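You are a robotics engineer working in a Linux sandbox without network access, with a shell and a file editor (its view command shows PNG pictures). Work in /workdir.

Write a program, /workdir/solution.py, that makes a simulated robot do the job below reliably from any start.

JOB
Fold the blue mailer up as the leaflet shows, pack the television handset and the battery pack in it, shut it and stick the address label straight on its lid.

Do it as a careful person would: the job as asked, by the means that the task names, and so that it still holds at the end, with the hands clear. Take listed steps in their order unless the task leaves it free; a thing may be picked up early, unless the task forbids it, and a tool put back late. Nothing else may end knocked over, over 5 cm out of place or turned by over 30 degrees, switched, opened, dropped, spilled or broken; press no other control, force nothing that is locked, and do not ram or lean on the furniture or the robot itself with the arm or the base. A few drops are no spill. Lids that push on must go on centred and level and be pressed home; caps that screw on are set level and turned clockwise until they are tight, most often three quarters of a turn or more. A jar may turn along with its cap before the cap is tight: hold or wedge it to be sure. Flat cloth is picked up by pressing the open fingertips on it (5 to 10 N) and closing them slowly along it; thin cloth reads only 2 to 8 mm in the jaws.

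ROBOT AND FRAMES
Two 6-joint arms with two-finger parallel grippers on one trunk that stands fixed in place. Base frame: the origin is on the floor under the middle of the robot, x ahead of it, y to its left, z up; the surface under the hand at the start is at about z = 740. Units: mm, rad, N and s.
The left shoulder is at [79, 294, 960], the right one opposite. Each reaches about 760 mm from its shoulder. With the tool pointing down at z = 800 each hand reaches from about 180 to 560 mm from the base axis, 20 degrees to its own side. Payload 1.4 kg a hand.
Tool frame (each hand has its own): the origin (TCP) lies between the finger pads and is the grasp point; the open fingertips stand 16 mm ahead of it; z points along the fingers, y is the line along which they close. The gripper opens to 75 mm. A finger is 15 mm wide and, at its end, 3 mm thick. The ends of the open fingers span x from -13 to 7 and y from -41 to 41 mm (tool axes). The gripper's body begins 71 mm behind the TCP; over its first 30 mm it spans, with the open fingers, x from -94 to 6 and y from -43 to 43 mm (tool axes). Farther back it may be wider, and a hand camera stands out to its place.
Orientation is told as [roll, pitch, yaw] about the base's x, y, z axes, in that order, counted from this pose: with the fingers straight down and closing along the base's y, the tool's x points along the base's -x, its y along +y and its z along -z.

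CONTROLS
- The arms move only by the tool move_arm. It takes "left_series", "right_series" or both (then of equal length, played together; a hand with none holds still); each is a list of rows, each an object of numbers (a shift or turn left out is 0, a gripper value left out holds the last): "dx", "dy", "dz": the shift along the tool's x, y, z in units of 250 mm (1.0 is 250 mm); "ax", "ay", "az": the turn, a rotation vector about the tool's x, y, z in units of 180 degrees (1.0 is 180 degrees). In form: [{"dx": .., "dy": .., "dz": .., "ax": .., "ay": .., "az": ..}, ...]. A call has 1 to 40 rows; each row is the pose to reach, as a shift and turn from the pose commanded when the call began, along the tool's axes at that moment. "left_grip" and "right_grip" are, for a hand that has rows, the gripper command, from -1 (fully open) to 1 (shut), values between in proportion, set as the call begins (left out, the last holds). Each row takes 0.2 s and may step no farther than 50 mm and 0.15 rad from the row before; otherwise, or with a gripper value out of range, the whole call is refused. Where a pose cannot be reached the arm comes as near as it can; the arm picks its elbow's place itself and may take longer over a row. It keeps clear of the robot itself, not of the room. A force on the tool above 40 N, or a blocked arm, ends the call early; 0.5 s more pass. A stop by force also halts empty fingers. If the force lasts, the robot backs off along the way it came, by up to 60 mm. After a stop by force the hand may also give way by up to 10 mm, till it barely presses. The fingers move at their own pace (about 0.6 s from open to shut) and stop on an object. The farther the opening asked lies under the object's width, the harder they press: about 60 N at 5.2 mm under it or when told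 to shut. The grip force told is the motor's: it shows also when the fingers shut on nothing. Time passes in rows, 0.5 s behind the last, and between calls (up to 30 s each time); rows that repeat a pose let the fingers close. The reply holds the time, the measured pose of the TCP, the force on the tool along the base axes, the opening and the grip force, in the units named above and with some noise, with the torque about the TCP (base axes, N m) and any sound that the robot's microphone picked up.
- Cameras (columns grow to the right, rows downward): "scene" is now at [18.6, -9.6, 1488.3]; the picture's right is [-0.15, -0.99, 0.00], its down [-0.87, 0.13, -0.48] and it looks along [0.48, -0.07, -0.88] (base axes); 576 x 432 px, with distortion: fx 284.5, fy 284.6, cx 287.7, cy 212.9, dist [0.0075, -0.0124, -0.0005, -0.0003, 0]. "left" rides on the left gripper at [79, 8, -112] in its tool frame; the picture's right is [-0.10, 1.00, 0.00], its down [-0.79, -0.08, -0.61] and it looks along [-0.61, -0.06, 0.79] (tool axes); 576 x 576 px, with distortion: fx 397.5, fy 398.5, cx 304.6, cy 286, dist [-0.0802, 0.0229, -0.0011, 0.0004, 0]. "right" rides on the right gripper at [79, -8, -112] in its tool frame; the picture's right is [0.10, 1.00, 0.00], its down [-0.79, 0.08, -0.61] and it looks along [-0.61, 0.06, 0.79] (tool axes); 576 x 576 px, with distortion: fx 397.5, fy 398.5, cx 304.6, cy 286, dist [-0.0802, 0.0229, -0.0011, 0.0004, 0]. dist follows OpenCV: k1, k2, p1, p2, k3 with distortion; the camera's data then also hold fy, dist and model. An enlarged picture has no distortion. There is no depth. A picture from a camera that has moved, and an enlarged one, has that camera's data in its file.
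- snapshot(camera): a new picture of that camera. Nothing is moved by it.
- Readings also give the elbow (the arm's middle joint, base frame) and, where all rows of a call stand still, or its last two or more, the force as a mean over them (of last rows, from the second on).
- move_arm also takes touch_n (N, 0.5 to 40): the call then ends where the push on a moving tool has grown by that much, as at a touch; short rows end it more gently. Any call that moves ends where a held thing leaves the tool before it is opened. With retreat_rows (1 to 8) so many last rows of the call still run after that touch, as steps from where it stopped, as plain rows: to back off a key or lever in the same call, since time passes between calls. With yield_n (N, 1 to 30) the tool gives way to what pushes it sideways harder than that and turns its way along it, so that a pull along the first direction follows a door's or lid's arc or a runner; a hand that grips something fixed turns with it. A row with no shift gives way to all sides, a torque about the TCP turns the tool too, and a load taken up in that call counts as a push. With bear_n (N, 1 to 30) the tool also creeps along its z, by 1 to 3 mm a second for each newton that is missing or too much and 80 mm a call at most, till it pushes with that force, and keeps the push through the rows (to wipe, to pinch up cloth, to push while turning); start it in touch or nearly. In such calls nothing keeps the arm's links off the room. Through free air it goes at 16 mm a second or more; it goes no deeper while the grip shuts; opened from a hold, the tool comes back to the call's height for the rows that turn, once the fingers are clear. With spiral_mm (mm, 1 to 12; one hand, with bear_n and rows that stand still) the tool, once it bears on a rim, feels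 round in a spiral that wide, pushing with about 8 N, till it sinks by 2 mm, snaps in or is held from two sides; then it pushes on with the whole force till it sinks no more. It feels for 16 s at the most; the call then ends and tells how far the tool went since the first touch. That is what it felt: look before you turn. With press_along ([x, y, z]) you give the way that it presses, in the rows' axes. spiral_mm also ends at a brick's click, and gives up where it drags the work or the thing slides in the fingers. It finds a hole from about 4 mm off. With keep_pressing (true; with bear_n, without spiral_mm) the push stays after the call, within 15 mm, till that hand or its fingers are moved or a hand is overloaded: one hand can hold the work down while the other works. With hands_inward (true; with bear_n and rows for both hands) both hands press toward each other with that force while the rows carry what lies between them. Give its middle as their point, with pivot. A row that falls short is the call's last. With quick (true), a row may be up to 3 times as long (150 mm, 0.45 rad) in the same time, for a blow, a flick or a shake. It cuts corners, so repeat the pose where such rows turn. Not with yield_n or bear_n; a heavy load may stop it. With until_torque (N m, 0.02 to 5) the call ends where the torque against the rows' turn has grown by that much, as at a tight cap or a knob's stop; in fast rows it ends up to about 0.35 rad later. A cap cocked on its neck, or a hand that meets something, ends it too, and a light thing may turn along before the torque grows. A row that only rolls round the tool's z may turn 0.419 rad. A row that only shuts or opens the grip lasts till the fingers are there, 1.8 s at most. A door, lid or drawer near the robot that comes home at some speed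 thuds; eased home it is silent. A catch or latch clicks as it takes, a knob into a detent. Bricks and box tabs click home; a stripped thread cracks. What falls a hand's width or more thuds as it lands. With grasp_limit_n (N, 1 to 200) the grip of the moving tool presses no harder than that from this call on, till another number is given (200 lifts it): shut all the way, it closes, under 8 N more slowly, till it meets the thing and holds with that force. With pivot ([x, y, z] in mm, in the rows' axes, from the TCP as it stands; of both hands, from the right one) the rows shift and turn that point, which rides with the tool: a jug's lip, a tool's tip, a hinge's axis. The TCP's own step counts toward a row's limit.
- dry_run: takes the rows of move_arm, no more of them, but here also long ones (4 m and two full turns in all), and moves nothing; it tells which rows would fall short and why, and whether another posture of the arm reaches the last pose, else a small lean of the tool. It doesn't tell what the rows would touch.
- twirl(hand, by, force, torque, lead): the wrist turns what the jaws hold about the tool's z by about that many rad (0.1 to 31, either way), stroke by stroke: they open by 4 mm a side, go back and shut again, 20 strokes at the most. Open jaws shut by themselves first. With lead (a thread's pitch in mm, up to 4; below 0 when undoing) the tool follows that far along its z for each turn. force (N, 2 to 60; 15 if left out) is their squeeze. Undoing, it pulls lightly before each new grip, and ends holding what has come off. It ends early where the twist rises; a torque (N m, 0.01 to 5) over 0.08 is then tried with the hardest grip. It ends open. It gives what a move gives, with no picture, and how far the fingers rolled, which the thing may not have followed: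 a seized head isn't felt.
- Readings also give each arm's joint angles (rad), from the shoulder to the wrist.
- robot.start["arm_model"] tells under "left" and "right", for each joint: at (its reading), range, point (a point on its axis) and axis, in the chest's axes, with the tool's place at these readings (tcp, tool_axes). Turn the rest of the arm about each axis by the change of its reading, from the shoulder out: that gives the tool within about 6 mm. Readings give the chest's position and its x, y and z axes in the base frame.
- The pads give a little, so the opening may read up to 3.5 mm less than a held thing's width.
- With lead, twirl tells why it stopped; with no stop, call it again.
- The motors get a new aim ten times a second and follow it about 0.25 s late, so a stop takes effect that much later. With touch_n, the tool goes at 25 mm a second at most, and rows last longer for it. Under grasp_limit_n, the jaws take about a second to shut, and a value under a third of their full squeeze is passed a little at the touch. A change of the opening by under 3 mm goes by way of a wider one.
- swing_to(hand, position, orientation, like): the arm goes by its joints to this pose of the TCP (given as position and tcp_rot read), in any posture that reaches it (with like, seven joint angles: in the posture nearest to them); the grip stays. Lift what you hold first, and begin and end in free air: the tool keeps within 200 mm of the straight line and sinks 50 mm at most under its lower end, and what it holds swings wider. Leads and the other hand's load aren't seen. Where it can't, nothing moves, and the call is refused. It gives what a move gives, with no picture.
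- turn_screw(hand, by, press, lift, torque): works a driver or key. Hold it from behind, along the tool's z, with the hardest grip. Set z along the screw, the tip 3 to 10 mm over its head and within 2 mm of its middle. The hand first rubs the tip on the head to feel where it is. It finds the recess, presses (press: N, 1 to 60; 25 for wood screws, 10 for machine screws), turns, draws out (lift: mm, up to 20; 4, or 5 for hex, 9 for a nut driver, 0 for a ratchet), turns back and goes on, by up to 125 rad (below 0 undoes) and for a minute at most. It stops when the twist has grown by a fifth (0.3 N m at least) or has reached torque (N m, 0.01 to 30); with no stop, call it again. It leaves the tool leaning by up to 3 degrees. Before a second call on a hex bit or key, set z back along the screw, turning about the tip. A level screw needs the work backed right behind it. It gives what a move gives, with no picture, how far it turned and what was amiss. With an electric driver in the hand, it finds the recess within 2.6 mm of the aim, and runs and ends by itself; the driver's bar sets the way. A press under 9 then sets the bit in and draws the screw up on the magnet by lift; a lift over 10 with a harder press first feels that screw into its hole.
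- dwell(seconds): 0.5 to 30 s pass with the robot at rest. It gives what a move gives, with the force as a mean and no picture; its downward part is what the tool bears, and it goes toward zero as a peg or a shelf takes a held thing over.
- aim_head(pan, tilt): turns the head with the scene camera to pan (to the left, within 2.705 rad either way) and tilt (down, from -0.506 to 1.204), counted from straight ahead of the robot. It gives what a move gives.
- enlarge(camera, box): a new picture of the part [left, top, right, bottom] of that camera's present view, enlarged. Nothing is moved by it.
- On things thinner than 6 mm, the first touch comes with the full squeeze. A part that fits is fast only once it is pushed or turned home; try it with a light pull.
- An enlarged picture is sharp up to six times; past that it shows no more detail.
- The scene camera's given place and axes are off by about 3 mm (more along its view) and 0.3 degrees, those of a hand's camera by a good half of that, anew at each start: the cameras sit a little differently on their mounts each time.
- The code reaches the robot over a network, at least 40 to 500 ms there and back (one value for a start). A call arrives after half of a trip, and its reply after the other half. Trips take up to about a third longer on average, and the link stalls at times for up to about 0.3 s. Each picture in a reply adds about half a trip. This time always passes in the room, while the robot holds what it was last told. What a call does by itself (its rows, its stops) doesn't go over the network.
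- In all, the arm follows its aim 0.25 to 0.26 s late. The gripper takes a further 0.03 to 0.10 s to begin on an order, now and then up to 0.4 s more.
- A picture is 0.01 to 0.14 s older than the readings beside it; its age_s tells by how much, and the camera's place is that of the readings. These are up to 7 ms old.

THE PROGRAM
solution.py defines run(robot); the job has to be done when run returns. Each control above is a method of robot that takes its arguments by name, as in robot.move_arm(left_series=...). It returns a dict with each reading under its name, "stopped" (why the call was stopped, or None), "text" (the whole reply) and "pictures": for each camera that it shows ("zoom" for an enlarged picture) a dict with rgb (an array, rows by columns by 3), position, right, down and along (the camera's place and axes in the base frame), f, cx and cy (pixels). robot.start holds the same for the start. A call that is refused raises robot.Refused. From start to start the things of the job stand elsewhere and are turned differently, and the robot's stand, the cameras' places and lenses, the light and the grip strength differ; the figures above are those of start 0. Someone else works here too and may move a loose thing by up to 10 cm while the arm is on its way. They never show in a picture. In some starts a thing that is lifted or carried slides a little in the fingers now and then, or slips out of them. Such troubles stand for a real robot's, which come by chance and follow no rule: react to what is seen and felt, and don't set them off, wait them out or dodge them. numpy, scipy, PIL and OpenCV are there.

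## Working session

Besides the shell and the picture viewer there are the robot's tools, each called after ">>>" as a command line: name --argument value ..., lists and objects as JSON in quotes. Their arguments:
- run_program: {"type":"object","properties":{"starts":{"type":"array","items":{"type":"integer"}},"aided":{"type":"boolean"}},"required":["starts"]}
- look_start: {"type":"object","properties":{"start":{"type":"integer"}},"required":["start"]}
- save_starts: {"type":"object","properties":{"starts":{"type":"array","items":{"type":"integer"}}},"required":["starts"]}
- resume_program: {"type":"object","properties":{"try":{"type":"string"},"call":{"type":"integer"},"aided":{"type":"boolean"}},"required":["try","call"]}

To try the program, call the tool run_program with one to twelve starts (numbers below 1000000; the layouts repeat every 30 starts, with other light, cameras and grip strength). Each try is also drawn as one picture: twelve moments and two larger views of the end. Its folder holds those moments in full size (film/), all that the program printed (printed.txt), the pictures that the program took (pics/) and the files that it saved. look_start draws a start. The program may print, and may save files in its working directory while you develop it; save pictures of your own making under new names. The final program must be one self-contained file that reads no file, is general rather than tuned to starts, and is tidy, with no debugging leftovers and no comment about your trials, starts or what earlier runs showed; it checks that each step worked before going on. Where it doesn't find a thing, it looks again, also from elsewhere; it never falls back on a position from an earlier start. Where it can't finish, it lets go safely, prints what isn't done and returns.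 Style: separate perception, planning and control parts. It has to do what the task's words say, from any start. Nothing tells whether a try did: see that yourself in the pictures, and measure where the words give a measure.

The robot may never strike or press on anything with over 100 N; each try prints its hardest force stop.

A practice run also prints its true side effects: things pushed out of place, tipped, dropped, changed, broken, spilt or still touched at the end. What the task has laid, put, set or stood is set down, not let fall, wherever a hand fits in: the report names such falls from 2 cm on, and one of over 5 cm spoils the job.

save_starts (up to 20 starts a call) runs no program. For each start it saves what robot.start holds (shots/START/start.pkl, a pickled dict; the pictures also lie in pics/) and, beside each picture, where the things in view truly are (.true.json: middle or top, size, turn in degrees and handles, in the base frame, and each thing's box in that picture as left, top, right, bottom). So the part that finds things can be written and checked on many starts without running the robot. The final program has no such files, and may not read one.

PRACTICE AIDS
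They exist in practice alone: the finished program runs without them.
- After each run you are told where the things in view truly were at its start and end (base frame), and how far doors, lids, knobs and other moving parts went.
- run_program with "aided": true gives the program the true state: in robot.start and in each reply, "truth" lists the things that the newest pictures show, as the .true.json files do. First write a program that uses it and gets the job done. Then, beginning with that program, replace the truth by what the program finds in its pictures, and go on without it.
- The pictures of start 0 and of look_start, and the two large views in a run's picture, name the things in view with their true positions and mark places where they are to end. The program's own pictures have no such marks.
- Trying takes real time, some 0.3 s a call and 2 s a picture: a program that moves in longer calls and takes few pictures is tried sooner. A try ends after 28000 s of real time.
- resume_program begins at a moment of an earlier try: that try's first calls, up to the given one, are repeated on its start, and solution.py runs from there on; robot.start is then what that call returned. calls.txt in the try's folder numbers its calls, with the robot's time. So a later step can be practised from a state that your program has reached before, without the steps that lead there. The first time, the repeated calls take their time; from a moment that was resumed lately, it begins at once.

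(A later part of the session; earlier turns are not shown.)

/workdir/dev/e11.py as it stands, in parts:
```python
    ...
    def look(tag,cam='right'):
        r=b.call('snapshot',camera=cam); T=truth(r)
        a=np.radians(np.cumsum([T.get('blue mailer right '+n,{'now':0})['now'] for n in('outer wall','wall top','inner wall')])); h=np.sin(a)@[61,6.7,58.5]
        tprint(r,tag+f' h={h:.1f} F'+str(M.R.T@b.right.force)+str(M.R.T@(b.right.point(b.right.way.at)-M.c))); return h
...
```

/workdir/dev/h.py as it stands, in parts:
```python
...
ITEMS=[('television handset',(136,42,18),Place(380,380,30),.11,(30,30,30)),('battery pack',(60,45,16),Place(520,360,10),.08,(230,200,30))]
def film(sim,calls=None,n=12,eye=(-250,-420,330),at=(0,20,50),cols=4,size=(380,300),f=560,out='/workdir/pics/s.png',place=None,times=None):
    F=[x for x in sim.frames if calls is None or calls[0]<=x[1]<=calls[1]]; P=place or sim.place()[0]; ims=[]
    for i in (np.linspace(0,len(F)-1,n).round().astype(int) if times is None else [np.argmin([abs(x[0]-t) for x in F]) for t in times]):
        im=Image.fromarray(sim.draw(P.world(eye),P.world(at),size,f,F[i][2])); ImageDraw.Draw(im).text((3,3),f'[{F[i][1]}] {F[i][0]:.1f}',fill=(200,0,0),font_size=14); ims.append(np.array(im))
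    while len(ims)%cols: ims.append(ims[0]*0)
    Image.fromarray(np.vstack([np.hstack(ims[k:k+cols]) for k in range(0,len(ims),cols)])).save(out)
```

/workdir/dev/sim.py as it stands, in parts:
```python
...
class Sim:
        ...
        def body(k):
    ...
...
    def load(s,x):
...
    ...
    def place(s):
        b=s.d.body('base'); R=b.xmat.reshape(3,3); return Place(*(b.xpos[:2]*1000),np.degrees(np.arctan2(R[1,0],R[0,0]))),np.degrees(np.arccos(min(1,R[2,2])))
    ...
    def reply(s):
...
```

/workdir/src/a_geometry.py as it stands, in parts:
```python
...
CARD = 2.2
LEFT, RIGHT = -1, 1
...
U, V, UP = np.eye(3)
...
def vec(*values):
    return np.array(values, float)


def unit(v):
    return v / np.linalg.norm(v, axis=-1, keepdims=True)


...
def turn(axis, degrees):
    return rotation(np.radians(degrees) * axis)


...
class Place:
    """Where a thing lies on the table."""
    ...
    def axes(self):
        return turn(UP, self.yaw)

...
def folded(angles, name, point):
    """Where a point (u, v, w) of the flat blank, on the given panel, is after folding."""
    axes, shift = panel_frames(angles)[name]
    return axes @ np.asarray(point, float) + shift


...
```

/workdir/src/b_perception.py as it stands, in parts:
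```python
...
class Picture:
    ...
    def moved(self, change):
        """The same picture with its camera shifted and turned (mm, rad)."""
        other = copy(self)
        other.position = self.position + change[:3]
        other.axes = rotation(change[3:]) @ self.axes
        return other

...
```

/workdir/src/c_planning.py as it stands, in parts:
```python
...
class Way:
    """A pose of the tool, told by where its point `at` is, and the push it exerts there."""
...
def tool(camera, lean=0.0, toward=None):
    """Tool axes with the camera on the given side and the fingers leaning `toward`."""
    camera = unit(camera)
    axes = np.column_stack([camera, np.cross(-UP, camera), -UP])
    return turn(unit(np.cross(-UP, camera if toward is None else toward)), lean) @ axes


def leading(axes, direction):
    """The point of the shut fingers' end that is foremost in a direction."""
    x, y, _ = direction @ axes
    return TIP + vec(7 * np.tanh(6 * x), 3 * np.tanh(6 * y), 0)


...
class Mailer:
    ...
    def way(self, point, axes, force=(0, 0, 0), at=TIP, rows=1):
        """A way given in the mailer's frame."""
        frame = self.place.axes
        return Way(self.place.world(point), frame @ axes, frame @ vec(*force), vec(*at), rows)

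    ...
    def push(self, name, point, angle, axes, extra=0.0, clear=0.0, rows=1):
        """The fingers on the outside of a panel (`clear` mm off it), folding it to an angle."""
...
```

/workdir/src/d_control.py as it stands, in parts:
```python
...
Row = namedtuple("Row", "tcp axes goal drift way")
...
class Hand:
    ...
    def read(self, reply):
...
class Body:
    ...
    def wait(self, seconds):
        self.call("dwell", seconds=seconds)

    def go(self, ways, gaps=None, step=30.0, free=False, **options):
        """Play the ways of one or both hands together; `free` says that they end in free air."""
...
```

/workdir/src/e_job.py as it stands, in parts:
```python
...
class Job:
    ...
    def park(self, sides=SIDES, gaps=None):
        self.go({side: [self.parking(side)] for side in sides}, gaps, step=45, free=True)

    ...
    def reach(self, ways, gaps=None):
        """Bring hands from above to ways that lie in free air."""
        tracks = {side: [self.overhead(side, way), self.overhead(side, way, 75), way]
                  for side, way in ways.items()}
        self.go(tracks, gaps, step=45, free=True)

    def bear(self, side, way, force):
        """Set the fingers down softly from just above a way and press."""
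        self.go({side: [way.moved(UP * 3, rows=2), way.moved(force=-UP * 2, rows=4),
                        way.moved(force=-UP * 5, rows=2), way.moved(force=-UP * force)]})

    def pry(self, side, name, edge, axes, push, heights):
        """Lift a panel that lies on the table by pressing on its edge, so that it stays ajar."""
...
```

```bash
cd /workdir && cat dev/dev.py dev/aided.py dev/r1.py dev/h.py dev/build.py dev/sheet.py dev/util.py; cat /tmp/t1.py
```

```text
# ---- development helpers (never part of the final file) ----
import os, pickle, time
np.set_printoptions(precision=1, suppress=True, linewidth=200)
TRUTHNAME = {'front': 'front wall', 'back': 'back wall', 'lid': 'lid', 'flap': 'tuck flap'}
SHORT = {'front': 'F', 'back': 'B', 'lid': 'L', 'flap': 'T'}
for s_, w_ in ((1, 'right'), (-1, 'left')):
    for k_, t_, a_ in (('front ear', 'front ear', 'fe'), ('back ear', 'back ear', 'be'), ('wing', 'lid wing', 'w'), ('outer', 'outer wall', 'o'), ('top', 'wall top', 't'), ('inner', 'inner wall', 'i')):
        TRUTHNAME[k_, s_] = w_ + ' ' + t_; SHORT[k_, s_] = w_[0].upper() + a_
DEV = {'n': 0, 'truth': {}, 'file': None, 'place': None, 'tag': '', 'echo': False}
def log(*a):
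    line = ' '.join(str(x) for x in a)
    if DEV['echo']: print(line); return
    if DEV['file'] is None: DEV['file'] = open('log.txt', 'w')
    DEV['file'].write(line + '\n'); DEV['file'].flush()
def take_truth(reply):
    for t in reply.get('truth') or []: DEV['truth'][t['name']] = t
def true_angles():
    return {k: DEV['truth'].get('blue mailer ' + n, {'now': 0.0})['now'] for k, n in TRUTHNAME.items()}
def true_place(name='blue mailer'):
    t = DEV['truth'][name]; return Place(t['centre'][0], t['centre'][1], t['yaw'])
def angle_text(A): return ' '.join(f'{SHORT[k]}={a:.0f}' for k, a in A.items() if abs(a) > 1.5)
def truth_text():
    if 'blue mailer' not in DEV['truth']: return ''
    p = true_place(); return f"box({p.x:.0f},{p.y:.0f},{p.yaw:.0f},t{DEV['truth']['blue mailer'].get('tilt')}) " + angle_text(true_angles())
def trace(body, name, reply):
    import sys
    DEV['n'] += 1; take_truth(reply)
    f = sys._getframe(2); names = []
    while f and len(names) < 2:
        if f.f_code.co_name not in ('go', 'call', 'wait', '<lambda>', '<listcomp>', '<dictcomp>', 'move'): names.append(f.f_code.co_name)
        f = f.f_back
    o = f"[{DEV['n']}] {'<'.join(names)}"
    if 'left_position' in reply:
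        P = DEV['place'] or Place(0, 0, 0); o += f" t={reply['t']:.0f}"
        for h in body.hands.values():
            if np.linalg.norm(h.read_tcp - getattr(h, 'logged', 0)) > 1.5 or abs(h.gap - getattr(h, 'lgap', 0)) > 1.5:
                o += f" |{h.name[0]}{P.local(h.point()).round().astype(int)} F{(h.force @ P.axes).round().astype(int)} g{h.gap:.0f}"; h.logged = h.read_tcp; h.lgap = h.gap
        for line in reply['text'].split('\n'):
            if line and not line.startswith(('t:', 'left_', 'right_', 'chest', 'head', 'left joints', 'right joints', 'stops so far')): o += '\n      > ' + line[:200]
    if type(body.robot).__name__ == 'Sim': o += ' ' + truth_text() + '\n         ' + body.robot.contacts()
    elif reply.get('truth'): o += ' ' + truth_text()
    log(o.rstrip())
def guarded(f):
    def run(robot):
        import traceback
        t0 = time.time(); take_truth(robot.start)
        try: f(robot)
        except Exception as e: log(traceback.format_exc()); print('EXC', repr(e)[:150])
        log('real time', round(time.time() - t0))
    return run
OFF7 = {RIGHT: np.radians([-0.39, 0.54, -0.61, 1.64, 0.94, 5.43]), LEFT: np.radians([1.61, -0.31, 1.52, -4.2, 2.5, 0.26])}
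def aided_look(self, camera='scene'):
    self.body.call('snapshot', camera=camera)
    self.mailer = Mailer(true_place(), true_angles()); DEV['place'] = self.mailer.place
Job.look = aided_look
@guarded
def run(robot):
    take_truth(robot.start); j=Job(robot)
    j.park(gaps={1:OPEN,-1:OPEN}); j.find_blank(); log('found',j.mailer.place,true_place())
    j.eyes.scene(np.array([(x,y,740.) for x in(190,720) for y in(-600,600)]))
    j.eyes.hand(LEFT); j.eyes.hand(RIGHT)
    j.calibrate(first_stations(j.mailer.place)); log('placed',j.mailer.place,true_place())
    p=j.mailer.place; m=Mailer(Place(max(p.x,330),max(p.y,-40),-90),{})
    j.calibrate(working_stations(m)); log('placed',j.mailer.place,true_place())
    j.go({s:[Way(vec(200,-420*s,985),TOOL_DOWN)] for s in SIDES},{1:0,-1:0},step=45); j.eyes.scene(); j.eyes.hand(LEFT); j.eyes.hand(RIGHT)
    c=j.eyes.calibration; pickle.dump((c.values,c.places,[(i,k,r,tuple(s)[1:],vars(s.place),w) for i,k,r,s,w in c.sightings],DEV['truth']),open('cal.pkl','wb'))
import glob
for f_ in sorted(glob.glob('/workdir/src/*.py'))+['/workdir/dev/dev.py','/workdir/dev/sim.py','/workdir/dev/aided.py']: exec(compile(open(f_).read(),f_,'exec'))
from PIL import Image,ImageDraw
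DEV['echo']=True
ITEMS=[('television handset',(136,42,18),Place(380,380,30),.11,(30,30,30)),('battery pack',(60,45,16),Place(520,360,10),.08,(230,200,30))]
def film(sim,calls=None,n=12,eye=(-250,-420,330),at=(0,20,50),cols=4,size=(380,300),f=560,out='/workdir/pics/s.png',place=None,times=None):
    F=[x for x in sim.frames if calls is None or calls[0]<=x[1]<=calls[1]]; P=place or sim.place()[0]; ims=[]
    for i in (np.linspace(0,len(F)-1,n).round().astype(int) if times is None else [np.argmin([abs(x[0]-t) for x in F]) for t in times]):
        im=Image.fromarray(sim.draw(P.world(eye),P.world(at),size,f,F[i][2])); ImageDraw.Draw(im).text((3,3),f'[{F[i][1]}] {F[i][0]:.1f}',fill=(200,0,0),font_size=14); ims.append(np.array(im))
    while len(ims)%cols: ims.append(ims[0]*0)
    Image.fromarray(np.vstack([np.hstack(ims[k:k+cols]) for k in range(0,len(ims),cols)])).save(out)
"""python3 dev/build.py [extra dev files...] -> solution.py ; 'final' strips development lines"""
import sys,glob,re
src=''.join(open(f).read() for f in sorted(glob.glob('/workdir/src/*.py')))
if sys.argv[1:]==['final']:
    src=''.join(l for l in src.splitlines(True) if not l.rstrip().endswith('# DEV'))
else:
    src+=open('/workdir/dev/dev.py').read()+''.join('\n'+open(f).read() for f in sys.argv[1:])
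compile(src,'solution.py','exec'); open('/workdir/solution.py','w').write(src); print(len(src.splitlines()),'lines')
import sys,glob
from PIL import Image,ImageDraw
def sheet(files,out,cols=3,w=576):
    ims=[Image.open(f).convert('RGB') for f in files]
    ims=[i.resize((w,int(i.height*w/i.width)),Image.LANCZOS) for i in ims]
    h=max(i.height for i in ims); rows=(len(ims)+cols-1)//cols
    W=Image.new('RGB',(w*min(cols,len(ims)),h*rows))
    for k,(i,f) in enumerate(zip(ims,files)):
        ImageDraw.Draw(i).text((3,3),f.split('/')[-1][:-4],fill=(255,0,0),font_size=14); W.paste(i,((k%cols)*w,(k//cols)*h))
    W.save(out)
if __name__=='__main__':
    run=sorted(glob.glob('/workdir/runs/'+sys.argv[1]+'*'))[-1]
    cols=int(sys.argv[2]); w=int(sys.argv[3]); fs=[]
    for p in sys.argv[4:]: fs+=sorted(glob.glob(run+'/'+(p if '/' in p else 'pics/'+p)+'*.png'))
    sheet(fs,'/workdir/pics/s.png',cols,w); print(run,len(fs))
import json,numpy as np,cv2
from PIL import Image
def loadpic(p):
    c=json.load(open(p.replace('.png','.json')))
    c={k:(np.array(v) if isinstance(v,list) else v) for k,v in c.items()}
    c['rgb']=np.array(Image.open(p).convert('RGB')); return c
def project(c,P):
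    P=np.asarray(P,float)-c['position']
    z=P@c['along']; x=P@c['right']/z; y=P@c['down']/z
    if 'dist' in c:
        k1,k2,p1,p2,k3=c['dist']; r2=x*x+y*y; g=1+k1*r2+k2*r2*r2+k3*r2**3
        x,y=x*g+2*p1*x*y+p2*(r2+2*x*x),y*g+p1*(r2+2*y*y)+2*p2*x*y
    return np.stack([c['f']*x+c['cx'],c.get('fy',c['f'])*y+c['cy']],-1)
def rectify(c,org,yaw,xr,yr,s,z):
    a=np.radians(yaw); u=np.arange(xr[0],xr[1],1/s); v=np.arange(yr[1],yr[0],-1/s)
    U,V=np.meshgrid(u,v)
    P=np.stack([org[0]+U*np.cos(a)-V*np.sin(a),org[1]+U*np.sin(a)+V*np.cos(a),U*0+z],-1)
    q=project(c,P).astype(np.float32)
    return cv2.remap(c['rgb'],q[...,0],q[...,1],cv2.INTER_CUBIC)
exec(open('/workdir/dev/h.py').read())
sim=Sim(Place(392,30,-90),ITEMS); sim.rec=True
j=Job(sim); j.park(gaps={1:0,-1:0}); j.look(); m=j.mailer
H=m.way((50,100,CARD),tool(-V,25,unit(V-U)))
T=lambda t,f=0:turn(V,-t)@tool(-V,f,V)
A=T(12,20)
j.reach({RIGHT:H.moved(UP*15),LEFT:m.way((-146,172,15),A)})
j.bear(RIGHT,H,15)
j.pry(LEFT,('wing',LEFT),(-138.5,172),A,6,(6,14,23,31)); j.look(); m=j.mailer
H2=m.way((40,-10,CARD),tool(unit(-V-U),55,unit(V-U)))
j.go({RIGHT:[H.moved(UP*40),H2.moved(UP*40),H2.moved(UP*12)]},free=True); j.bear(RIGHT,H2,16)
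j.go({LEFT:[m.way((-150,168,4),T(40,15)),m.way((-148,168,0),T(45,15),-UP,at=leading(T(45,15),-UP),rows=2)]})
j.go({LEFT:[m.way((-125,166,0),T(45,15),-UP*0.5,at=leading(T(45,15),-UP)),m.way((-105,160,8),T(50,12)),m.way((-85,150,20),T(55,10))]},step=12)
n0=sim.n
j.go({LEFT:[m.push('back',(-84,r+54),a,T(t)) for a,r,t in((20,90,58),(35,80,62),(50,70,62),(65,56,62))]},step=12); j.look()
j.go({LEFT:[m.push('back',(-84,r+54),a,T(t)) for a,r,t in((80,50,60),(95,48,55),(110,48,50))]},step=12)
j.go({LEFT:[m.push('back',(-84,r+54),a,T(t)) for a,r,t in((125,48,45),(141,48,40))]},step=12)
j.body.wait(10)
j.go({LEFT:[m.push('back',(-84,r+54),a,T(t),clear=3) for a,r,t in((125,48,45),(110,48,50),(95,48,55),(80,48,55))]+[m.way((-180,90,70),T(50))]},step=12)
film(sim,(3,99),16,eye=(-150,-450,380),at=(-20,50,50))
```

```bash
cd /workdir && cat dev/sim.py; ls runs; ls start0/pics
```

```text
"""My own rough physics model (from measurements) with the robot's call interface."""
import mujoco, pickle, time
from copy import deepcopy
from scipy.spatial import ConvexHull
def nm(k): return k if isinstance(k,str) else k[0].replace(' ','_')+('R' if k[1]>0 else 'L')
TRUTHNAME={'front':'front wall','back':'back wall','lid':'lid','flap':'tuck flap'}
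for s_,w_ in((1,'right'),(-1,'left')):
    for k_,t_ in(('front ear','front ear'),('back ear','back ear'),('wing','lid wing'),('outer','outer wall'),('top','wall top'),('inner','inner wall')): TRUTHNAME[k_,s_]=w_+' '+t_
def S(a,k=1e-3): return ' '.join(f'{x*k:.6g}' for x in np.ravel(a))
def QU(R): return S(np.roll(Rotation.from_matrix(R).as_quat(),1),1)
def finger_pieces(s):
    L=[(16,-6,8,3),(0,-19.5,8,6),(-15,-32,8,8),(-36,-50,9,15),(-58,-90,10,22)]
    return [np.array([(x,s*y,z) for z,a,b,t in L[i:i+2] for x in(a,b) for y in(0,t)],float) for i in range(4)]
def cyl(c0,c1,r,n=12):
    c0,c1=np.array(c0,float),np.array(c1,float); z=unit(c1-c0); x=unit(np.cross(z,[.3,.5,.81])); y=np.cross(z,x)
    return np.array([c+r*(x*cos(a)+y*sin(a)) for c in(c0,c1) for a in np.arange(n)*360/n])
def box(lo,hi): return np.array([(x,y,z) for x in(lo[0],hi[0]) for y in(lo[1],hi[1]) for z in(lo[2],hi[2])],float)
def hand_pieces(side):
    return {'body':box((-94,-43,-90),(6,43,-60)),'motor':cyl((-44,0,-88),(-44,0,-170),35),'stick':cyl((0,0,-105),(85,-8*side,-125),7,6),
            'cam':(box((-21,-21,-25),(21,21,2))@turn(V,-37.6).T+(79,-8*side,-112))}
class Refused(Exception): pass
class Sim:
    Refused=Refused
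    def __init__(s,place,items=(),feeder=None,mu=(1.0,0.5,0.4),seed=0,kk=1.0,neg=25):
        st=pickle.load(open('/workdir/shots/7/start.pkl','rb')); s.model=st['arm_model']; s.shapes=[]; meshes=[]
        def geom(name,body,P,col,cls,mass=None):
            meshes.append(f'<mesh name="{name}" vertex="{S(P)}" inertia="convex"/>'); s.shapes.append((name,body,P,col))
            return f'<geom name="{name}" type="mesh" mesh="{name}" class="{cls}" '+(f'mass="{mass}"' if mass else '')+'/>'
        s.arms={h:Arm(s.model[h],vec(0,0,960)) for h in('left','right')}; X=''; act=''; excl=''
        for side in SIDES:
            h=HAND_NAME[side]; A=s.arms[h]; close=''
            for j in range(6):
                X+=f'<body name="{h}{j}" gravcomp="1"><joint name="{h}{j}" pos="{S(A.points[j])}" axis="{S(A.axes[j],1)}" ref="{A.home[j]}" range="{A.low[j]} {A.high[j]}" armature="{.032 if j<3 else .002}" damping="{5 if j<3 else 1.2}" frictionloss="{[.35,1.05,.95,.07,.07,.07][j]}" solimpfriction=".99 .999 .001" solreffriction=".004 1"/>'
                X+=f'<inertial pos="{S((A.points[j]+A.points[min(j+1,5)])/2)}" mass="{[.3,1.4,1,.45,.4,.3][j]}" diaginertia=".001 .001 .001"/>'; close+='</body>'
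                act+=f'<position joint="{h}{j}" kp="{80 if j<3 else 10}"/>'
                if j in(1,2): X+=geom(f'{h}_link{j}',f'{h}{j}',cyl(A.points[j],A.points[j+1],34),(225,225,225),h)
                if j==3:
                    X+=geom(f'{h}_wrist',f'{h}{j}',cyl(A.points[3]-A.axes[3]*35,A.points[3]+A.axes[3]*35,34),(70,70,70),h)
                    X+=geom(f'{h}_wrist2',f'{h}{j}',cyl(A.tcp+A.tool@(-44,0,-166)+A.axes[4]*-35,A.tcp+A.tool@(-44,0,-166)+A.axes[4]*55,33),(70,70,70),h)
            X+=f'<body name="{h}tool" pos="{S(A.tcp)}" quat="{QU(A.tool)}" gravcomp="1">'
            for n,P in hand_pieces(side).items(): X+=geom(f'{h}_{n}',h+'tool',P,(90,90,90),h,.08)
            for f in(1,-1):
                X+=f'<body name="{h}f{f}" gravcomp="1"><joint name="{h}f{f}" type="slide" axis="0 {f} 0" range="0 .0375" solreflimit=".004 1" solimplimit=".99 .999 .001" armature=".3" damping="60"/>'
                for i,P in enumerate(finger_pieces(f)): X+=geom(f'{h}_f{"+" if f>0 else "-"}{i}',f'{h}f{f}',P,(140,120,110),h,.01)
                X+='</body>'; act+=f'<position joint="{h}f{f}" kp="23000" forcerange="-60 60"/>'
            X+='</body>'+close
        def slab(out,panel,name):
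            P=out.copy()
            lines=[PANELS[k] for k in PANELS if PANELS[k].parent==name]+([panel] if panel.parent else [])
            for L in lines:
                n=np.cross(L.axis,UP); d=(P-L.hinge)@n; sg=np.sign(d.mean())
                P+=np.where(np.abs(d)<.5,sg*1.15,0)[:,None]*n
            return np.vstack([P+UP*1.1,P-UP*1.1])
        def body(k):
            p=PANELS[k]; n=nm(k); o=''
            area=abs(np.cross(p.outline,np.roll(p.outline,-1,0))[:,2].sum())/2; m=area*.5e-6
            if p.parent is None:
                o+=f'<body name="base" pos="{S(place.origin)}" quat="{QU(place.axes)}"><freejoint name="box"/>'
                parts=[((-89.5,-52.9),(89.5,52.9))]+[((min(a*93,a*97.2),-52.9),(max(a*93,a*97.2),52.9)) for a in(1,-1)]
                for i,(lo,hi) in enumerate(parts): o+=geom(f'base{i}','base',box((*lo,0),(*hi,2.2)),(60,110,190),'card',m if i==0 else 1e-4)
            else:
                d=(p.outline-p.hinge)@np.cross(p.axis,UP); on=p.outline[np.abs(d)<.5]@p.axis; K=kk*.25*(on.max()-on.min())/108
                o+=f'<body name="{n}"><joint name="{n}" pos="{S(p.hinge)}" axis="{S(p.axis,1)}" range="{np.radians(-neg)} {np.radians(140)}" stiffness="{K}" damping="{K*.03}" frictionloss="{K*.017}" armature="2e-5" solreflimit=".004 1" solimplimit=".97 .99 .001"/>'
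                o+=geom(n,n,slab(p.outline,p,k),(60,110,190),'card',m)
                if k[0]=='inner':
                    for a in(1,-1): o+=geom(f'{n}tab{a}',n,np.array([(k[1]*u,a*v,w) for u,v in((224,17),(227.3,19.5),(227.3,36.5),(224,39)) for w in(0,2.2)]),(220,220,240),'card',1e-5)
            return o+''.join(body(c) for c in PANELS if PANELS[c].parent==k)+'</body>'
        X+=body('base'); s.items=items
        for name,size,pl,mass,col in items:
            n=name.split()[0]; X+=f'<body name="{n}" pos="{S(pl.origin+UP*size[2]/2)}" quat="{QU(pl.axes)}"><freejoint/>'+geom(n,n,box(-np.array(size)/2,np.array(size)/2),col,'item',mass)+'</body>'
        X+=geom('plate','world',box((-100,-450,878),(152,450,894)),(50,50,55),'plate')
        if feeder: X+=geom('feeder','world',feeder.world(box((-60,-60,0),(60,60,75))),(40,40,50),'item')
        s.shapes.append(('table','world',box((150,-550,730),(800,550,740)),(130,150,135)))
        xml=f'''<mujoco><compiler angle="radian" autolimits="true"/><option timestep=".002" integrator="implicitfast" cone="elliptic" impratio="10"><flag multiccd="enable"/></option>
<default><geom solref=".004 1" solimp=".97 .995 .001" condim="3"/>
<default class="left"><geom contype="1" conaffinity="14" friction="{mu[0]}" priority="2"/></default><default class="right"><geom contype="2" conaffinity="13" friction="{mu[0]}" priority="2"/></default>
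<default class="card"><geom contype="4" conaffinity="7" friction="{mu[2]}"/></default><default class="item"><geom contype="4" conaffinity="7" friction=".6" priority="1"/></default><default class="plate"><geom contype="8" conaffinity="0"/></default></default>
<asset>{''.join(meshes)}</asset><worldbody><geom name="table" type="plane" pos="0 0 .74" size="2 2 1" contype="4" conaffinity="7" friction="{mu[1]}" priority="1"/>{X}</worldbody>
<equality>{''.join(f'<joint joint1="{h}f1" joint2="{h}f-1" solref=".004 1" solimp=".99 .999 .001"/>' for h in s.arms)}</equality>
<contact><exclude body1="leftf1" body2="leftf-1"/>{''.join(f'<exclude body1="{nm(("outer",a))}" body2="{nm(("inner",a))}"/>' for a in SIDES)}</contact><actuator>{act}</actuator></mujoco>'''
        s.m=mujoco.MjModel.from_xml_string(xml); s.d=mujoco.MjData(s.m); m=s.m
        s.jq={h:np.array([m.joint(f'{h}{j}').qposadr[0] for j in range(6)]) for h in s.arms}; s.ja={'right':np.arange(6),'left':np.arange(8,14)}
        s.keys=[k for k in PANELS if k!='base']; s.hq=np.array([m.joint(nm(k)).qposadr[0] for k in s.keys])
        s.qc={h:A.home.copy() for h,A in s.arms.items()}; s.cmd={h:A.pose(A.home) for h,A in s.arms.items()}; s.g={h:.0375 for h in s.arms}; s.gc=dict(s.g)
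        for h in s.arms:
            for f in(1,-1): s.d.qpos[m.joint(f'{h}f{f}').qposadr[0]]=.0375
        s.frames=[]; s.seen={}; s.n=0; s.rec=False; s.verbose=True; s.run(0.1,None); s.start=dict(s.reply(),arm_model=s.model)
    def save(s): return deepcopy((s.d.qpos.copy(),s.d.qvel.copy(),s.m.qpos_spring.copy(),s.qc,s.cmd,s.g,s.gc,s.m.actuator_forcerange.copy()))
    def load(s,x):
        q,v,r,s.qc,s.cmd,s.g,s.gc,fr=deepcopy(x); s.d.qpos[:]=q; s.d.qvel[:]=v; s.m.qpos_spring[s.hq]=r[s.hq]; s.m.actuator_forcerange[:]=fr; mujoco.mj_forward(s.m,s.d)
    def set_angles(s,A):
        for k,a in A.items(): i=s.hq[s.keys.index(k)]; s.d.qpos[i]=s.m.qpos_spring[i]=np.radians(a)
    def run(s,T,path):
        m,d=s.m,s.d; f=np.zeros(6)
        for i in range(int(round(T/.02))):
            for h in s.arms:
                if path and h in path:
                    Q=path[h]; t=np.clip((i*.02-.15)/.2,0,len(Q)-1); k=min(int(t),len(Q)-2); s.qc[h]=Q[k]+(Q[k+1]-Q[k])*(t-k)
                d.ctrl[s.ja[h]]=s.qc[h]; s.gc[h]+=np.clip(s.g[h]-s.gc[h],-.0013,.0013); d.ctrl[s.ja[h][-1]+1:s.ja[h][-1]+3]=s.gc[h]
            mujoco.mj_step(m,d,10)
            q=d.qpos[s.hq]; r=m.qpos_spring[s.hq]; y=np.radians(12)
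            r=np.maximum(r,.55*(q-y)); r=np.where(.68*(q-y)>r,r+(.68*(q-y)-r)*.02/8,r); m.qpos_spring[s.hq]=r
            if i%3==0:
                for c in range(d.ncon):
                    a,b=m.geom(d.contact.geom1[c]).name,m.geom(d.contact.geom2[c]).name
                    if b.startswith(('left','right')) and not a.startswith(('left','right')): a,b=b,a
                    if a.startswith(('left','right')):
                        mujoco.mj_contactForce(m,d,c,f); s.seen[a,b]=max(s.seen.get((a,b),0),np.linalg.norm(f[:3]))
            if s.rec and i%10==0: s.frames.append((d.time,s.n,d.qpos.copy()))
    def place(s):
        b=s.d.body('base'); R=b.xmat.reshape(3,3); return Place(*(b.xpos[:2]*1000),np.degrees(np.arctan2(R[1,0],R[0,0]))),np.degrees(np.arccos(min(1,R[2,2])))
    def angles(s): return dict(zip(s.keys,np.degrees(s.d.qpos[s.hq])))
    def reply(s):
        pl,tilt=s.place(); r={'t':round(s.d.time,1),'stopped':None,'text':'','pictures':{},'chest position':[0,0,960.]}
        r['truth']=[{'name':'blue mailer','centre':[pl.x,pl.y,741],'yaw':pl.yaw,'tilt':round(tilt)}]+[{'name':'blue mailer '+TRUTHNAME[k],'now':a} for k,a in s.angles().items()]
        for name,*_ in s.items:
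            b=s.d.body(name.split()[0]); R=b.xmat.reshape(3,3); r['truth'].append({'name':name,'centre':(b.xpos*1000).round(1).tolist(),'yaw':np.degrees(np.arctan2(R[1,0],R[0,0])),'tilt':round(np.degrees(np.arccos(min(1,R[2,2]))))})
        for h,A in s.arms.items():
            q=s.d.qpos[s.jq[h]]; p,R=A.pose(q); w=-np.linalg.solve(A.jacobian(q,np.zeros(3)).T,(s.qc[h]-q)*np.r_[[8e4]*3,[1e4]*3])
            r.update({h+'_position':p,h+'_tcp_rot':Rotation.from_matrix(R@TOOL_DOWN).as_euler('xyz'),h+'_joint angles':np.insert(q,2,0),h+'_wrist_force':w[:3],h+'_torque':w[3:]/1000,
                      h+'_finger_gap':sum(s.d.joint(f'{h}f{f}').qpos[0] for f in(1,-1))*1000,h+'_grasp_force':abs(s.d.actuator_force[s.ja[h][-1]+1])})
        return r
    def move_arm(s,left_series=None,right_series=None,left_grip=None,right_grip=None,grasp_limit_n=None,**k):
        path={}; s.n+=1
        for h,rows,g in(('left',left_series,left_grip),('right',right_series,right_grip)):
            if not rows: continue
            p0,R0=s.cmd[h]; Q=[s.qc[h]]; prev=(p0,R0); assert len(rows)<=40
            for r in rows:
                p=p0+R0@vec(*(r.get(a,0) for a in('dx','dy','dz')))*250; R=R0@rotation(vec(*(r.get(a,0) for a in('ax','ay','az')))*np.pi)
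                assert np.linalg.norm(p-prev[0])<=50 and np.linalg.norm(rotvec(R@prev[1].T))<=.15; prev=(p,R)
                q,e=s.arms[h].solve(p,R,Q[-1]); Q.append(q)
                if e>1: print('SIM falls short',h,p.round(),round(e,1))
            s.cmd[h]=prev; path[h]=Q; n=len(rows)
            if g is not None: s.g[h]=(1-g)/2*.0375-(.0026 if g==1 else 0)
            if grasp_limit_n: a=s.ja[h][-1]+1; s.m.actuator_forcerange[a:a+2]=(-min(60,grasp_limit_n),60)
        s.run(n*.2+.7,path); return s.reply()
    def dwell(s,seconds): s.n+=1; s.run(seconds,None); return s.reply()
    def snapshot(s,camera): return {'truth':s.reply()['truth'],'pictures':{},'text':'','stopped':None}
    def contacts(s):
        o={}
        for (a,b),f in s.seen.items():
            if f>.3 and not(a[:5]==b[:5]): o.setdefault(a.replace('left_','L.').replace('right_','R.'),[]).append(f'{b}:{f:.0f}')
        s.seen={}; return ' '.join(f'{a}>{",".join(v)}' for a,v in sorted(o.items()))
    def draw(s,eye,at,size=(400,300),f=520,qpos=None):
        d=s.d
        if qpos is not None: d=mujoco.MjData(s.m); d.qpos[:]=qpos; mujoco.mj_kinematics(s.m,d)
        eye=np.array(eye,float); z=unit(at-eye); x=unit(np.cross(z,UP)); C=np.array([x,np.cross(z,x),z]); Wd,H=size
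        im=np.full((H,Wd,3),245,np.uint8); Z=np.zeros((H,Wd)); ID=np.zeros((H,Wd),np.int32); gx,gy=np.meshgrid((np.arange(Wd)-Wd/2)/f,(np.arange(H)-H/2)/f); fid=0
        for name,body,P,col in s.shapes:
            if name=='plate' or 'link1' in name: continue
            b=d.body(body); Pw=P@b.xmat.reshape(3,3).T+b.xpos*1000; Pc=(Pw-eye)@C.T
            if Pc[:,2].min()<20 and name!='table': continue
            hull=ConvexHull(Pc); eqs=np.unique(hull.equations.round(4),axis=0)
            for e in eqs:
                if e[3]<=0: continue
                on=Pc[np.abs(Pc@e[:3]+e[3])<.15]
                if len(on)<3: continue
                mask=np.zeros((H,Wd),np.uint8)
                if name=='table':
                    if abs((e[:3]@C)[2])<.9: continue
                    mask[:]=1
                else: cv2.fillConvexPoly(mask,cv2.convexHull((on[:,:2]/on[:,2:]*f+(Wd/2,H/2)).round().astype(np.int32)),1)
                yy,xx=np.nonzero(mask); inv=np.clip(-(gx[yy,xx]*e[0]+gy[yy,xx]*e[1]+e[2])/e[3],0 if name=='table' else 1/on[:,2].max(),1 if name=='table' else 1/on[:,2].min()); k=inv>Z[yy,xx]; yy,xx=yy[k],xx[k]
                Z[yy,xx]=inv[k]; im[yy,xx]=np.array(col)*(.65+.35*((e[:3]@C)@unit(vec(-.3,-.4,.85)))); fid+=1; ID[yy,xx]=fid if name[:4] not in('left','righ') else hash(name)%9999+1000
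        im[(ID!=np.roll(ID,1,0))|(ID!=np.roll(ID,1,1))]//=2
        return im
002_start0
003_start0
004_start7
005_start7
006_start2
007_start2
008_start2
008_start7
009_start7
010_start7
011_start7
012_start7
013_start7
014_start7
015_start7
016_start7
017_start7
018_start7
019_start7
020_start7
021_start0
021_start1
021_start11
021_start16
021_start17
021_start18
021_start4
021_start5
021_start8
021_start9
022_start9
000_left.json
000_left.png
000_right.json
000_right.png
000_scene.json
000_scene.png
```

View /workdir/start0/pics/000_scene.png

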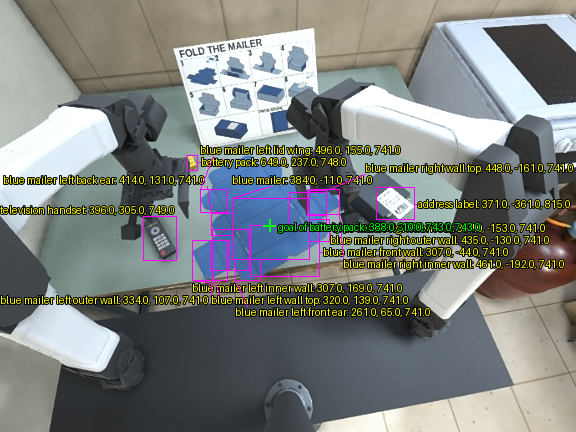

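```bash
cd /workdir && python3 - <<'E'
import json,glob
for n in range(20):
    T={}
    for f in glob.glob(f'shots/{n}/pics/*.true.json'):
        for t in json.load(open(f))['things']: T[t['name']]=t
    o=f'{n:2d} '
    for k in T:
        if k in('blue mailer',) or not k.startswith('blue mailer'):
            t=T[k]; c=t.get('centre') or t.get('top')
            o+=f"{k.split()[-1][:5]}({c[0]:.0f},{c[1]:.0f},{t.get('yaw')}) "
    print(o)
T={}
for f in glob.glob(f'shots/7/pics/*.true.json'):
    for t in json.load(open(f))['things']: T[t['name']]=t
for k in list(T)[:9]: print(T[k])
E
cat dev/e11.py; ls runs/020_start7 runs/020_start7/pics | head -40
```

```text
 0 maile(384,-11,-67.0) hands(396,305,27.0) pack(649,237,107.0) label(371,-361,-59.0) 
 1 maile(341,-84,-100.0) hands(296,227,150.0) pack(430,250,-5.0) label(335,-378,-108.0) 
 2 maile(455,-18,-78.0) hands(390,417,-121.0) pack(581,280,14.0) label(475,-355,-59.0) 
 3 maile(293,-43,-99.0) hands(328,278,74.0) pack(427,212,-49.0) label(296,-366,-75.0) 
 4 maile(416,-128,134.0) hands(252,123,-55.0) pack(431,110,4.0) label(372,-452,-86.0) 
 5 maile(468,-110,-124.0) hands(547,149,46.0) pack(434,173,87.0) label(402,-470,-95.0) 
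 6 maile(367,11,-106.0) hands(347,368,106.0) pack(528,411,-6.0) label(429,-281,-106.0) 
 7 maile(387,-64,-100.0) hands(358,300,136.0) pack(279,124,176.0) label(358,-464,-115.0) 
 8 maile(360,8,-119.0) hands(320,468,167.0) pack(576,234,-147.0) label(361,-296,-107.0) 
 9 maile(277,-177,-111.0) hands(372,304,-107.0) pack(513,99,63.0) label(348,-474,-86.0) 
10 maile(383,-67,-113.0) hands(292,161,113.0) pack(402,254,79.0) label(412,-429,-83.0) 
11 maile(263,-158,-75.0) hands(308,177,-165.0) pack(457,99,-8.0) label(383,-522,-57.0) 
12 maile(344,1,-120.0) hands(392,389,-19.0) pack(561,272,100.0) label(346,-385,-78.0) 
13 maile(435,5,-38.0) hands(407,414,82.0) pack(373,268,160.0) label(413,-287,-89.0) feede(453,-286,-89.0) 
14 maile(372,-99,-68.0) hands(350,249,-118.0) pack(458,133,-131.0) label(327,-414,-104.0) feede(366,-424,-104.0) 
15 maile(424,-19,-68.0) hands(454,353,38.0) pack(337,358,-22.0) label(425,-375,-100.0) 
16 maile(440,-68,-9.0) hands(487,359,-2.0) pack(279,207,-132.0) label(357,-322,-121.0) feede(392,-342,-121.0) 
17 maile(448,-77,113.0) hands(393,498,137.0) pack(385,361,-93.0) label(388,-365,-69.0) 
18 maile(432,-78,38.0) hands(426,359,-77.0) pack(645,282,160.0) label(480,-360,-54.0) 
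19 maile(344,-33,-100.0) hands(586,404,-23.0) pack(577,236,178.0) label(426,-299,-80.0) 
{'name': 'blue mailer', 'centre': [387.0, -64.0, 741.0], 'size': [196.0, 108.0, 3.0], 'yaw': -100.0, 'tilt': 0, 'foot_top_z': [740.0, 743.0], 'box': [100, 154, 302, 255]}
{'name': 'television handset', 'centre': [358.0, 300.0, 749.0], 'size': [136.0, 42.0, 18.0], 'yaw': 136.0, 'tilt': 0, 'foot_top_z': [740.0, 758.0], 'box': [496, 78, 618, 211]}
{'name': 'blue mailer inside', 'top': [391.0, -65.0, 743.0], 'size': [152.0, 81.0], 'yaw': -100.0}
{'name': 'battery pack', 'centre': [279.0, 124.0, 748.0], 'size': [60.0, 45.0, 16.0], 'yaw': 176.0, 'tilt': 0, 'foot_top_z': [740.0, 756.0], 'box': [359, 36, 422, 120]}
{'name': 'address label', 'centre': [358.0, -464.0, 815.0], 'size': [62.0, 85.0, 0.0], 'yaw': -115.0, 'tilt': 0, 'foot_top_z': [814.0, 816.0]}
{'name': 'blue mailer right front ear', 'centre': [285.0, -167.0, 741.0], 'handles': [[285.0, -185.0, 741.0]], 'moves': 'turns', 'axis': [-0.98, 0.17, 0.0], 'pivot': [287.0, -143.0, 741.0], 'now': -0.0, 'shut_open': [90.0, 0.0], 'box': [38, 95, 106, 158]}
{'name': 'blue mailer right outer wall', 'centre': [365.0, -191.0, 741.0], 'moves': 'turns', 'axis': [-0.98, 0.17, 0.0], 'pivot': [370.0, -161.0, 741.0], 'now': -0.0, 'shut_open': [90.0, 0.0], 'box': [39, 153, 128, 249]}
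{'name': 'blue mailer front wall', 'centre': [304.0, -50.0, 741.0], 'moves': 'turns', 'axis': [0.17, 0.98, 0.0], 'pivot': [334.0, -55.0, 741.0], 'now': 0.0, 'shut_open': [90.0, 0.0], 'box': [84, 89, 303, 169]}
{'name': 'blue mailer right wall top', 'centre': [359.0, -225.0, 741.0], 'moves': 'turns', 'axis': [-0.98, 0.17, 0.0], 'pivot': [359.0, -221.0, 741.0], 'now': 0.0, 'shut_open': [90.0, 0.0], 'box': [35, 157, 76, 244]}
def run(robot):
    b=Body(robot); m=truth(robot.start)['blue mailer']; M=Frame(m['centre'],m['yaw'])
    b.right.offset=np.radians([-0.39,0.54,-0.61,1.64,0.94,5.43]); b.left.offset=np.radians([1.61,-0.31,1.52,-4.2,2.5,0.26])
    def look(tag,cam='right'):
        r=b.call('snapshot',camera=cam); T=truth(r)
        a=np.radians(np.cumsum([T.get('blue mailer right '+n,{'now':0})['now'] for n in('outer wall','wall top','inner wall')])); h=np.sin(a)@[61,6.7,58.5]
        tprint(r,tag+f' h={h:.1f} F'+str(M.R.T@b.right.force)+str(M.R.T@(b.right.point(b.right.way.at)-M.c))); return h
    RL=Ry(-20)@D0
    b.swing('right',W(M,(240,0,120),D0)); b.swing('left',W(M,(-60,0,100),RL))
    b.go(left=W(M,(-55,0,15),RL),grip={'left':1,'right':1})
    H=lambda F,n=1:W(M,(-55,0,1),RL,F,n=n)
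    b.go(left=[H((0,0,0),3),H((0,0,-4),2),H((0,0,-15))],step=8); b.show('press',M=M)
    CL=(1,3,16)
    P=lambda u,w,F=(0,0,0),t=0,n=1:W(M,(u,0,w),Ry(t)@D0,F,CL,n=n)
    for k in range(4):
        b.go(right=[P(230,20,t=3),P(230,3,t=3),P(230,0,(0,0,-2),3,4),P(230,0,(0,0,-4),3,2)],step=20)
        b.go(right=[P(224.5,0,(-6,0,-4),3,4)]); b.show('push',['right'],M)
        b.go(right=[P(224,8,(-6,0,0),3),P(222,20,(-6,0,0),3),P(217,33,(-6,0,0),3),P(207,46,(-6,0,0),3),P(200,50,(-5,0,0),3),P(215,38,(0,0,0),3),P(235,30,t=3)]); h=look('rel')
        if h>5: break
    else: return
    b.go(right=[P(232,3,t=10),P(232,0,(0,0,-1),10,3)])
    b.go(right=[P(224,0,(-2,0,0),10,2),P(220,10,(-3,0,0),10),P(205,30,(-2,0,0),20),P(185,35,t=35),P(160,25,t=45)],step=12)
    if look('under')<25: return
    P=lambda u,w,F=(0,0,0),t=0:W(M,(u,0,w),Ry(t)@D0,F)
    def A(a,r,T=0,t=45):
        c,s=np.cos(np.radians(a)),np.sin(np.radians(a)); return P(98+r*c+3*s,r*s-3*c+(3 if a>150 else 0),(-T*s,0,T*c),t)
    for top,wait in((110,0),(110,12),(145,0),(178,0),(178,10)):
        b.go(right=[A(a,50,2) for a in range(40,top+1,15)]+[A(top,50,3)],step=15); look(f'{top}')
        if wait: b.call('dwell',seconds=wait)
        b.go(right=[A(a,50) for a in range(top,69,-15)]+[P(150,50,t=45),P(175,55,t=45)],step=25); look('rel')
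    b.call('dwell',seconds=10); look('rel 10s')
    print(time.time()-b.t0)
runs/020_start7:
calls.txt
film
film.png
pics
printed.txt
solution.py

runs/020_start7/pics:
000_left.json
000_left.png
000_right.json
000_right.png
000_scene.json
000_scene.png
010_right.json
010_right.png
015_right.json
015_right.png
018_right.json
018_right.png
021_right.json
021_right.png
023_right.json
023_right.png
025_right.json
025_right.png
029_right.json
029_right.png
032_right.json
032_right.png
034_right.json
034_right.png
037_right.json
037_right.png
039_right.json
039_right.png
042_right.json
042_right.png
046_right.json
```

```bash
cd /workdir && cat >> dev/h.py <<'E'
class Eyes:
    def __init__(s,body): pass
def keep(sim,j,name):
    pickle.dump((sim.save(),{s:(tuple(h.told[:4]),vars(h.told.way),h.sag) for s,h in j.hands.items()}),open(f'/tmp/state_{name}.pkl','wb'))
def back(sim,j,name):
    st,H=pickle.load(open(f'/tmp/state_{name}.pkl','rb')); sim.load(st); r=sim.reply()
    for s,h in j.hands.items(): h.read(r); h.told=Row(*H[s][0],Way(**H[s][1])); h.sag=H[s][2]
    j.look()
E
cat > /tmp/t1.py <<'E'
exec(open('/workdir/dev/h.py').read())
sim=Sim(Place(320,30,-90),ITEMS); sim.rec=True
j=Job(sim); j.park(gaps={1:0,-1:0}); j.look(); m=j.mailer
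H=m.way((50,160,CARD),tool(-V,25,unit(V-U)))
T=lambda t,f=0:turn(V,-t)@tool(-V,f,V)
A=T(12,20)
j.reach({RIGHT:H.moved(UP*15),LEFT:m.way((-146,172,15),A)})
j.bear(RIGHT,H,15)
j.pry(LEFT,('wing',LEFT),(-138.5,172),A,6,(6,14,23,31)); j.look(); m=j.mailer
keep(sim,j,'a')
B=T(55,5); at=leading(B,-UP)
j.go({LEFT:[m.way((-150,140,14),B,at=at),m.way((-146,138,3),B,at=at,rows=2)]},free=True)
j.go({LEFT:[m.way((-135,138,0),B,-UP*0.5,at=at,rows=2),m.way((-115,136,0),B,-UP*0.5+U,at=at),m.way((-95,134,0),B,-UP*1+U*3,at=at)]},step=8); j.look(); m=j.mailer
H2=m.way((30,-10,CARD),tool(unit(-V-U),55,unit(V-U)))
j.go({RIGHT:[H.moved(UP*40),H2.moved(UP*40),H2.moved(UP*12)]},free=True); j.bear(RIGHT,H2,18)
keep(sim,j,'b')
def P(a,u,r,t,fu=0,w=0):
    W=m.push('back',(u,r+54),a,T(t,5)); W.force=W.force+m.place.axes@U*fu; W.point=W.point+m.place.axes@folded({'back':a},'back',(0,54,w+1.1))-m.place.axes@vec(0,54,1.1); return W
j.go({LEFT:[P(15,-92,78,58,2,4),P(30,-92,76,60,2,4),P(45,-90,74,62,2,3)]},step=12); j.look()
j.go({LEFT:[P(60,-86,70,62,2,2),P(80,-80,62,60,2),P(95,-76,58,55,1)]},step=12); j.look()
j.go({LEFT:[P(110,-76,56,50),P(125,-76,56,45),P(141,-76,56,40)]},step=12)
j.body.wait(10)
j.go({LEFT:[m.push('back',(-76,r+54),a,T(t),clear=3) for a,r,t in((125,56,45),(110,56,50),(95,56,55),(80,56,55))]+[m.way((-180,90,70),T(50))]},step=12)
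film(sim,(6,99),16,eye=(-250,-350,330),at=(-20,50,50))
E
time python3 /tmp/t1.py
```

```text
[1] park<<module> t=2 |r[ 250 -331  245] F[ 1  1 -4] g-0 |l[250 330 245] F[7 0 4] g-0 box(320,30,-90,t0)
[2] aided_look<<module> box(320,30,-90,t0)
[3] reach<<module> t=6 |r[ 50 155  11] F[-1  3  1] g-0 |l[-145  167   10] F[0 2 1] g-0 box(320,30,-90,t0)
[4] bear<<module> t=9 |r[ 48 159   5] F[-1  2 18] g-0 box(320,30,-90,t0) 
         R.f-0>lid:17
[5] bear<pry t=11 |l[-150  172    3] F[-1 -7  9] g-0 box(320,30,-90,t0) 
         L.f+0>table:20 R.f-0>lid:17
[6] pry<<module> t=13 |l[-142  173    3] F[-8 -8  7] g-0 box(320,30,-90,t0) 
         L.f+0>table:9 L.f-0>wingL:11 R.f-0>lid:19
[7] pry<<module> t=15 |l[-157  176   17] F[0 2 2] g-0 box(320,30,-90,t0) Lw=15
         L.f+0>table:5 L.f-0>wingL:6 R.f-0>lid:18
[8] aided_look<<module> box(320,30,-90,t0) Lw=15
[9] <module> t=18 |l[-144  142    7] F[-2  3  2] g-0 box(320,30,-90,t0) Lw=15
         R.f-0>lid:17
[10] <module> t=20 |r[ 50 160   5] F[ 0  2 18] g-0 |l[-115  142    3] F[-14   4   2] g-0 box(322,30,-91,t0) Lw=25
         L.f+0>table:19 L.f-0>wingL:16 R.f-0>lid:23
[11] aided_look<<module> box(322,30,-91,t0) Lw=25
[12] <module> t=24 |r[ 35 -16  22] F[ 4 -3 74] g-0 |l[-90 133  10] F[-1  2  2] g-0 box(315,18,-94,t3) Rfe=2 Ro=2 Lw=21
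         L.f-0>wingL:3 L.f-1>wingL:18 L.f-2>wingL:23 R.f-0>lid:20 R.wrist>plate:71
[13] bear<<module> t=27 |r[ 43 -21   4] F[  6  -5 147] g-0 box(315,15,-95,t0) B=4 Lw=24
         L.f-1>wingL:1 R.f-0>base0:19 R.wrist>plate:126
[14] <module> t=29 |l[-90 109  55] F[-3  9 -4] g-0 box(315,15,-95,t0) B=32 L=4 Lw=37
         L.f-0>wingL:3 L.f-1>wingL:2 R.f-0>base0:10 R.wrist>plate:119
[15] aided_look<<module> box(315,15,-95,t0) B=32 L=4 Lw=37
[16] <module> t=31 |r[22 -4  4] F[10 12 97] g-0 |l[-87  22  59] F[-3  7 -3] g-0 box(323,20,-96,t0) B=8 L=-2 Lw=16
         L.f-0>wingL:4 R.f-0>base0:47 R.wrist>plate:137
[17] aided_look<<module> box(323,20,-96,t0) B=8 L=-2 Lw=16
[18] <module> t=33 |r[22 -5  5] F[10 15 59] g-0 |l[-97 -45  17] F[-1  7 -3] g-0 box(327,23,-96,t0) B=8 L=-2 Lw=16
         R.f-0>base0:37 R.wrist>plate:82
[19] <module> t=43 |r[21  1  5] F[ 7 14 50] g-0 box(328,23,-96,t0) B=8 L=-2 Lw=16
         R.f-0>base0:24 R.wrist>plate:79
[20] <module> t=48 |l[-199   75   71] F[ 5 -8  1] g-0 box(328,23,-96,t0) B=8 L=-2 Lw=16
         R.f-0>base0:20 R.wrist>plate:33
real	0m22.447s
user	0m21.963s
sys	0m0.268s
```

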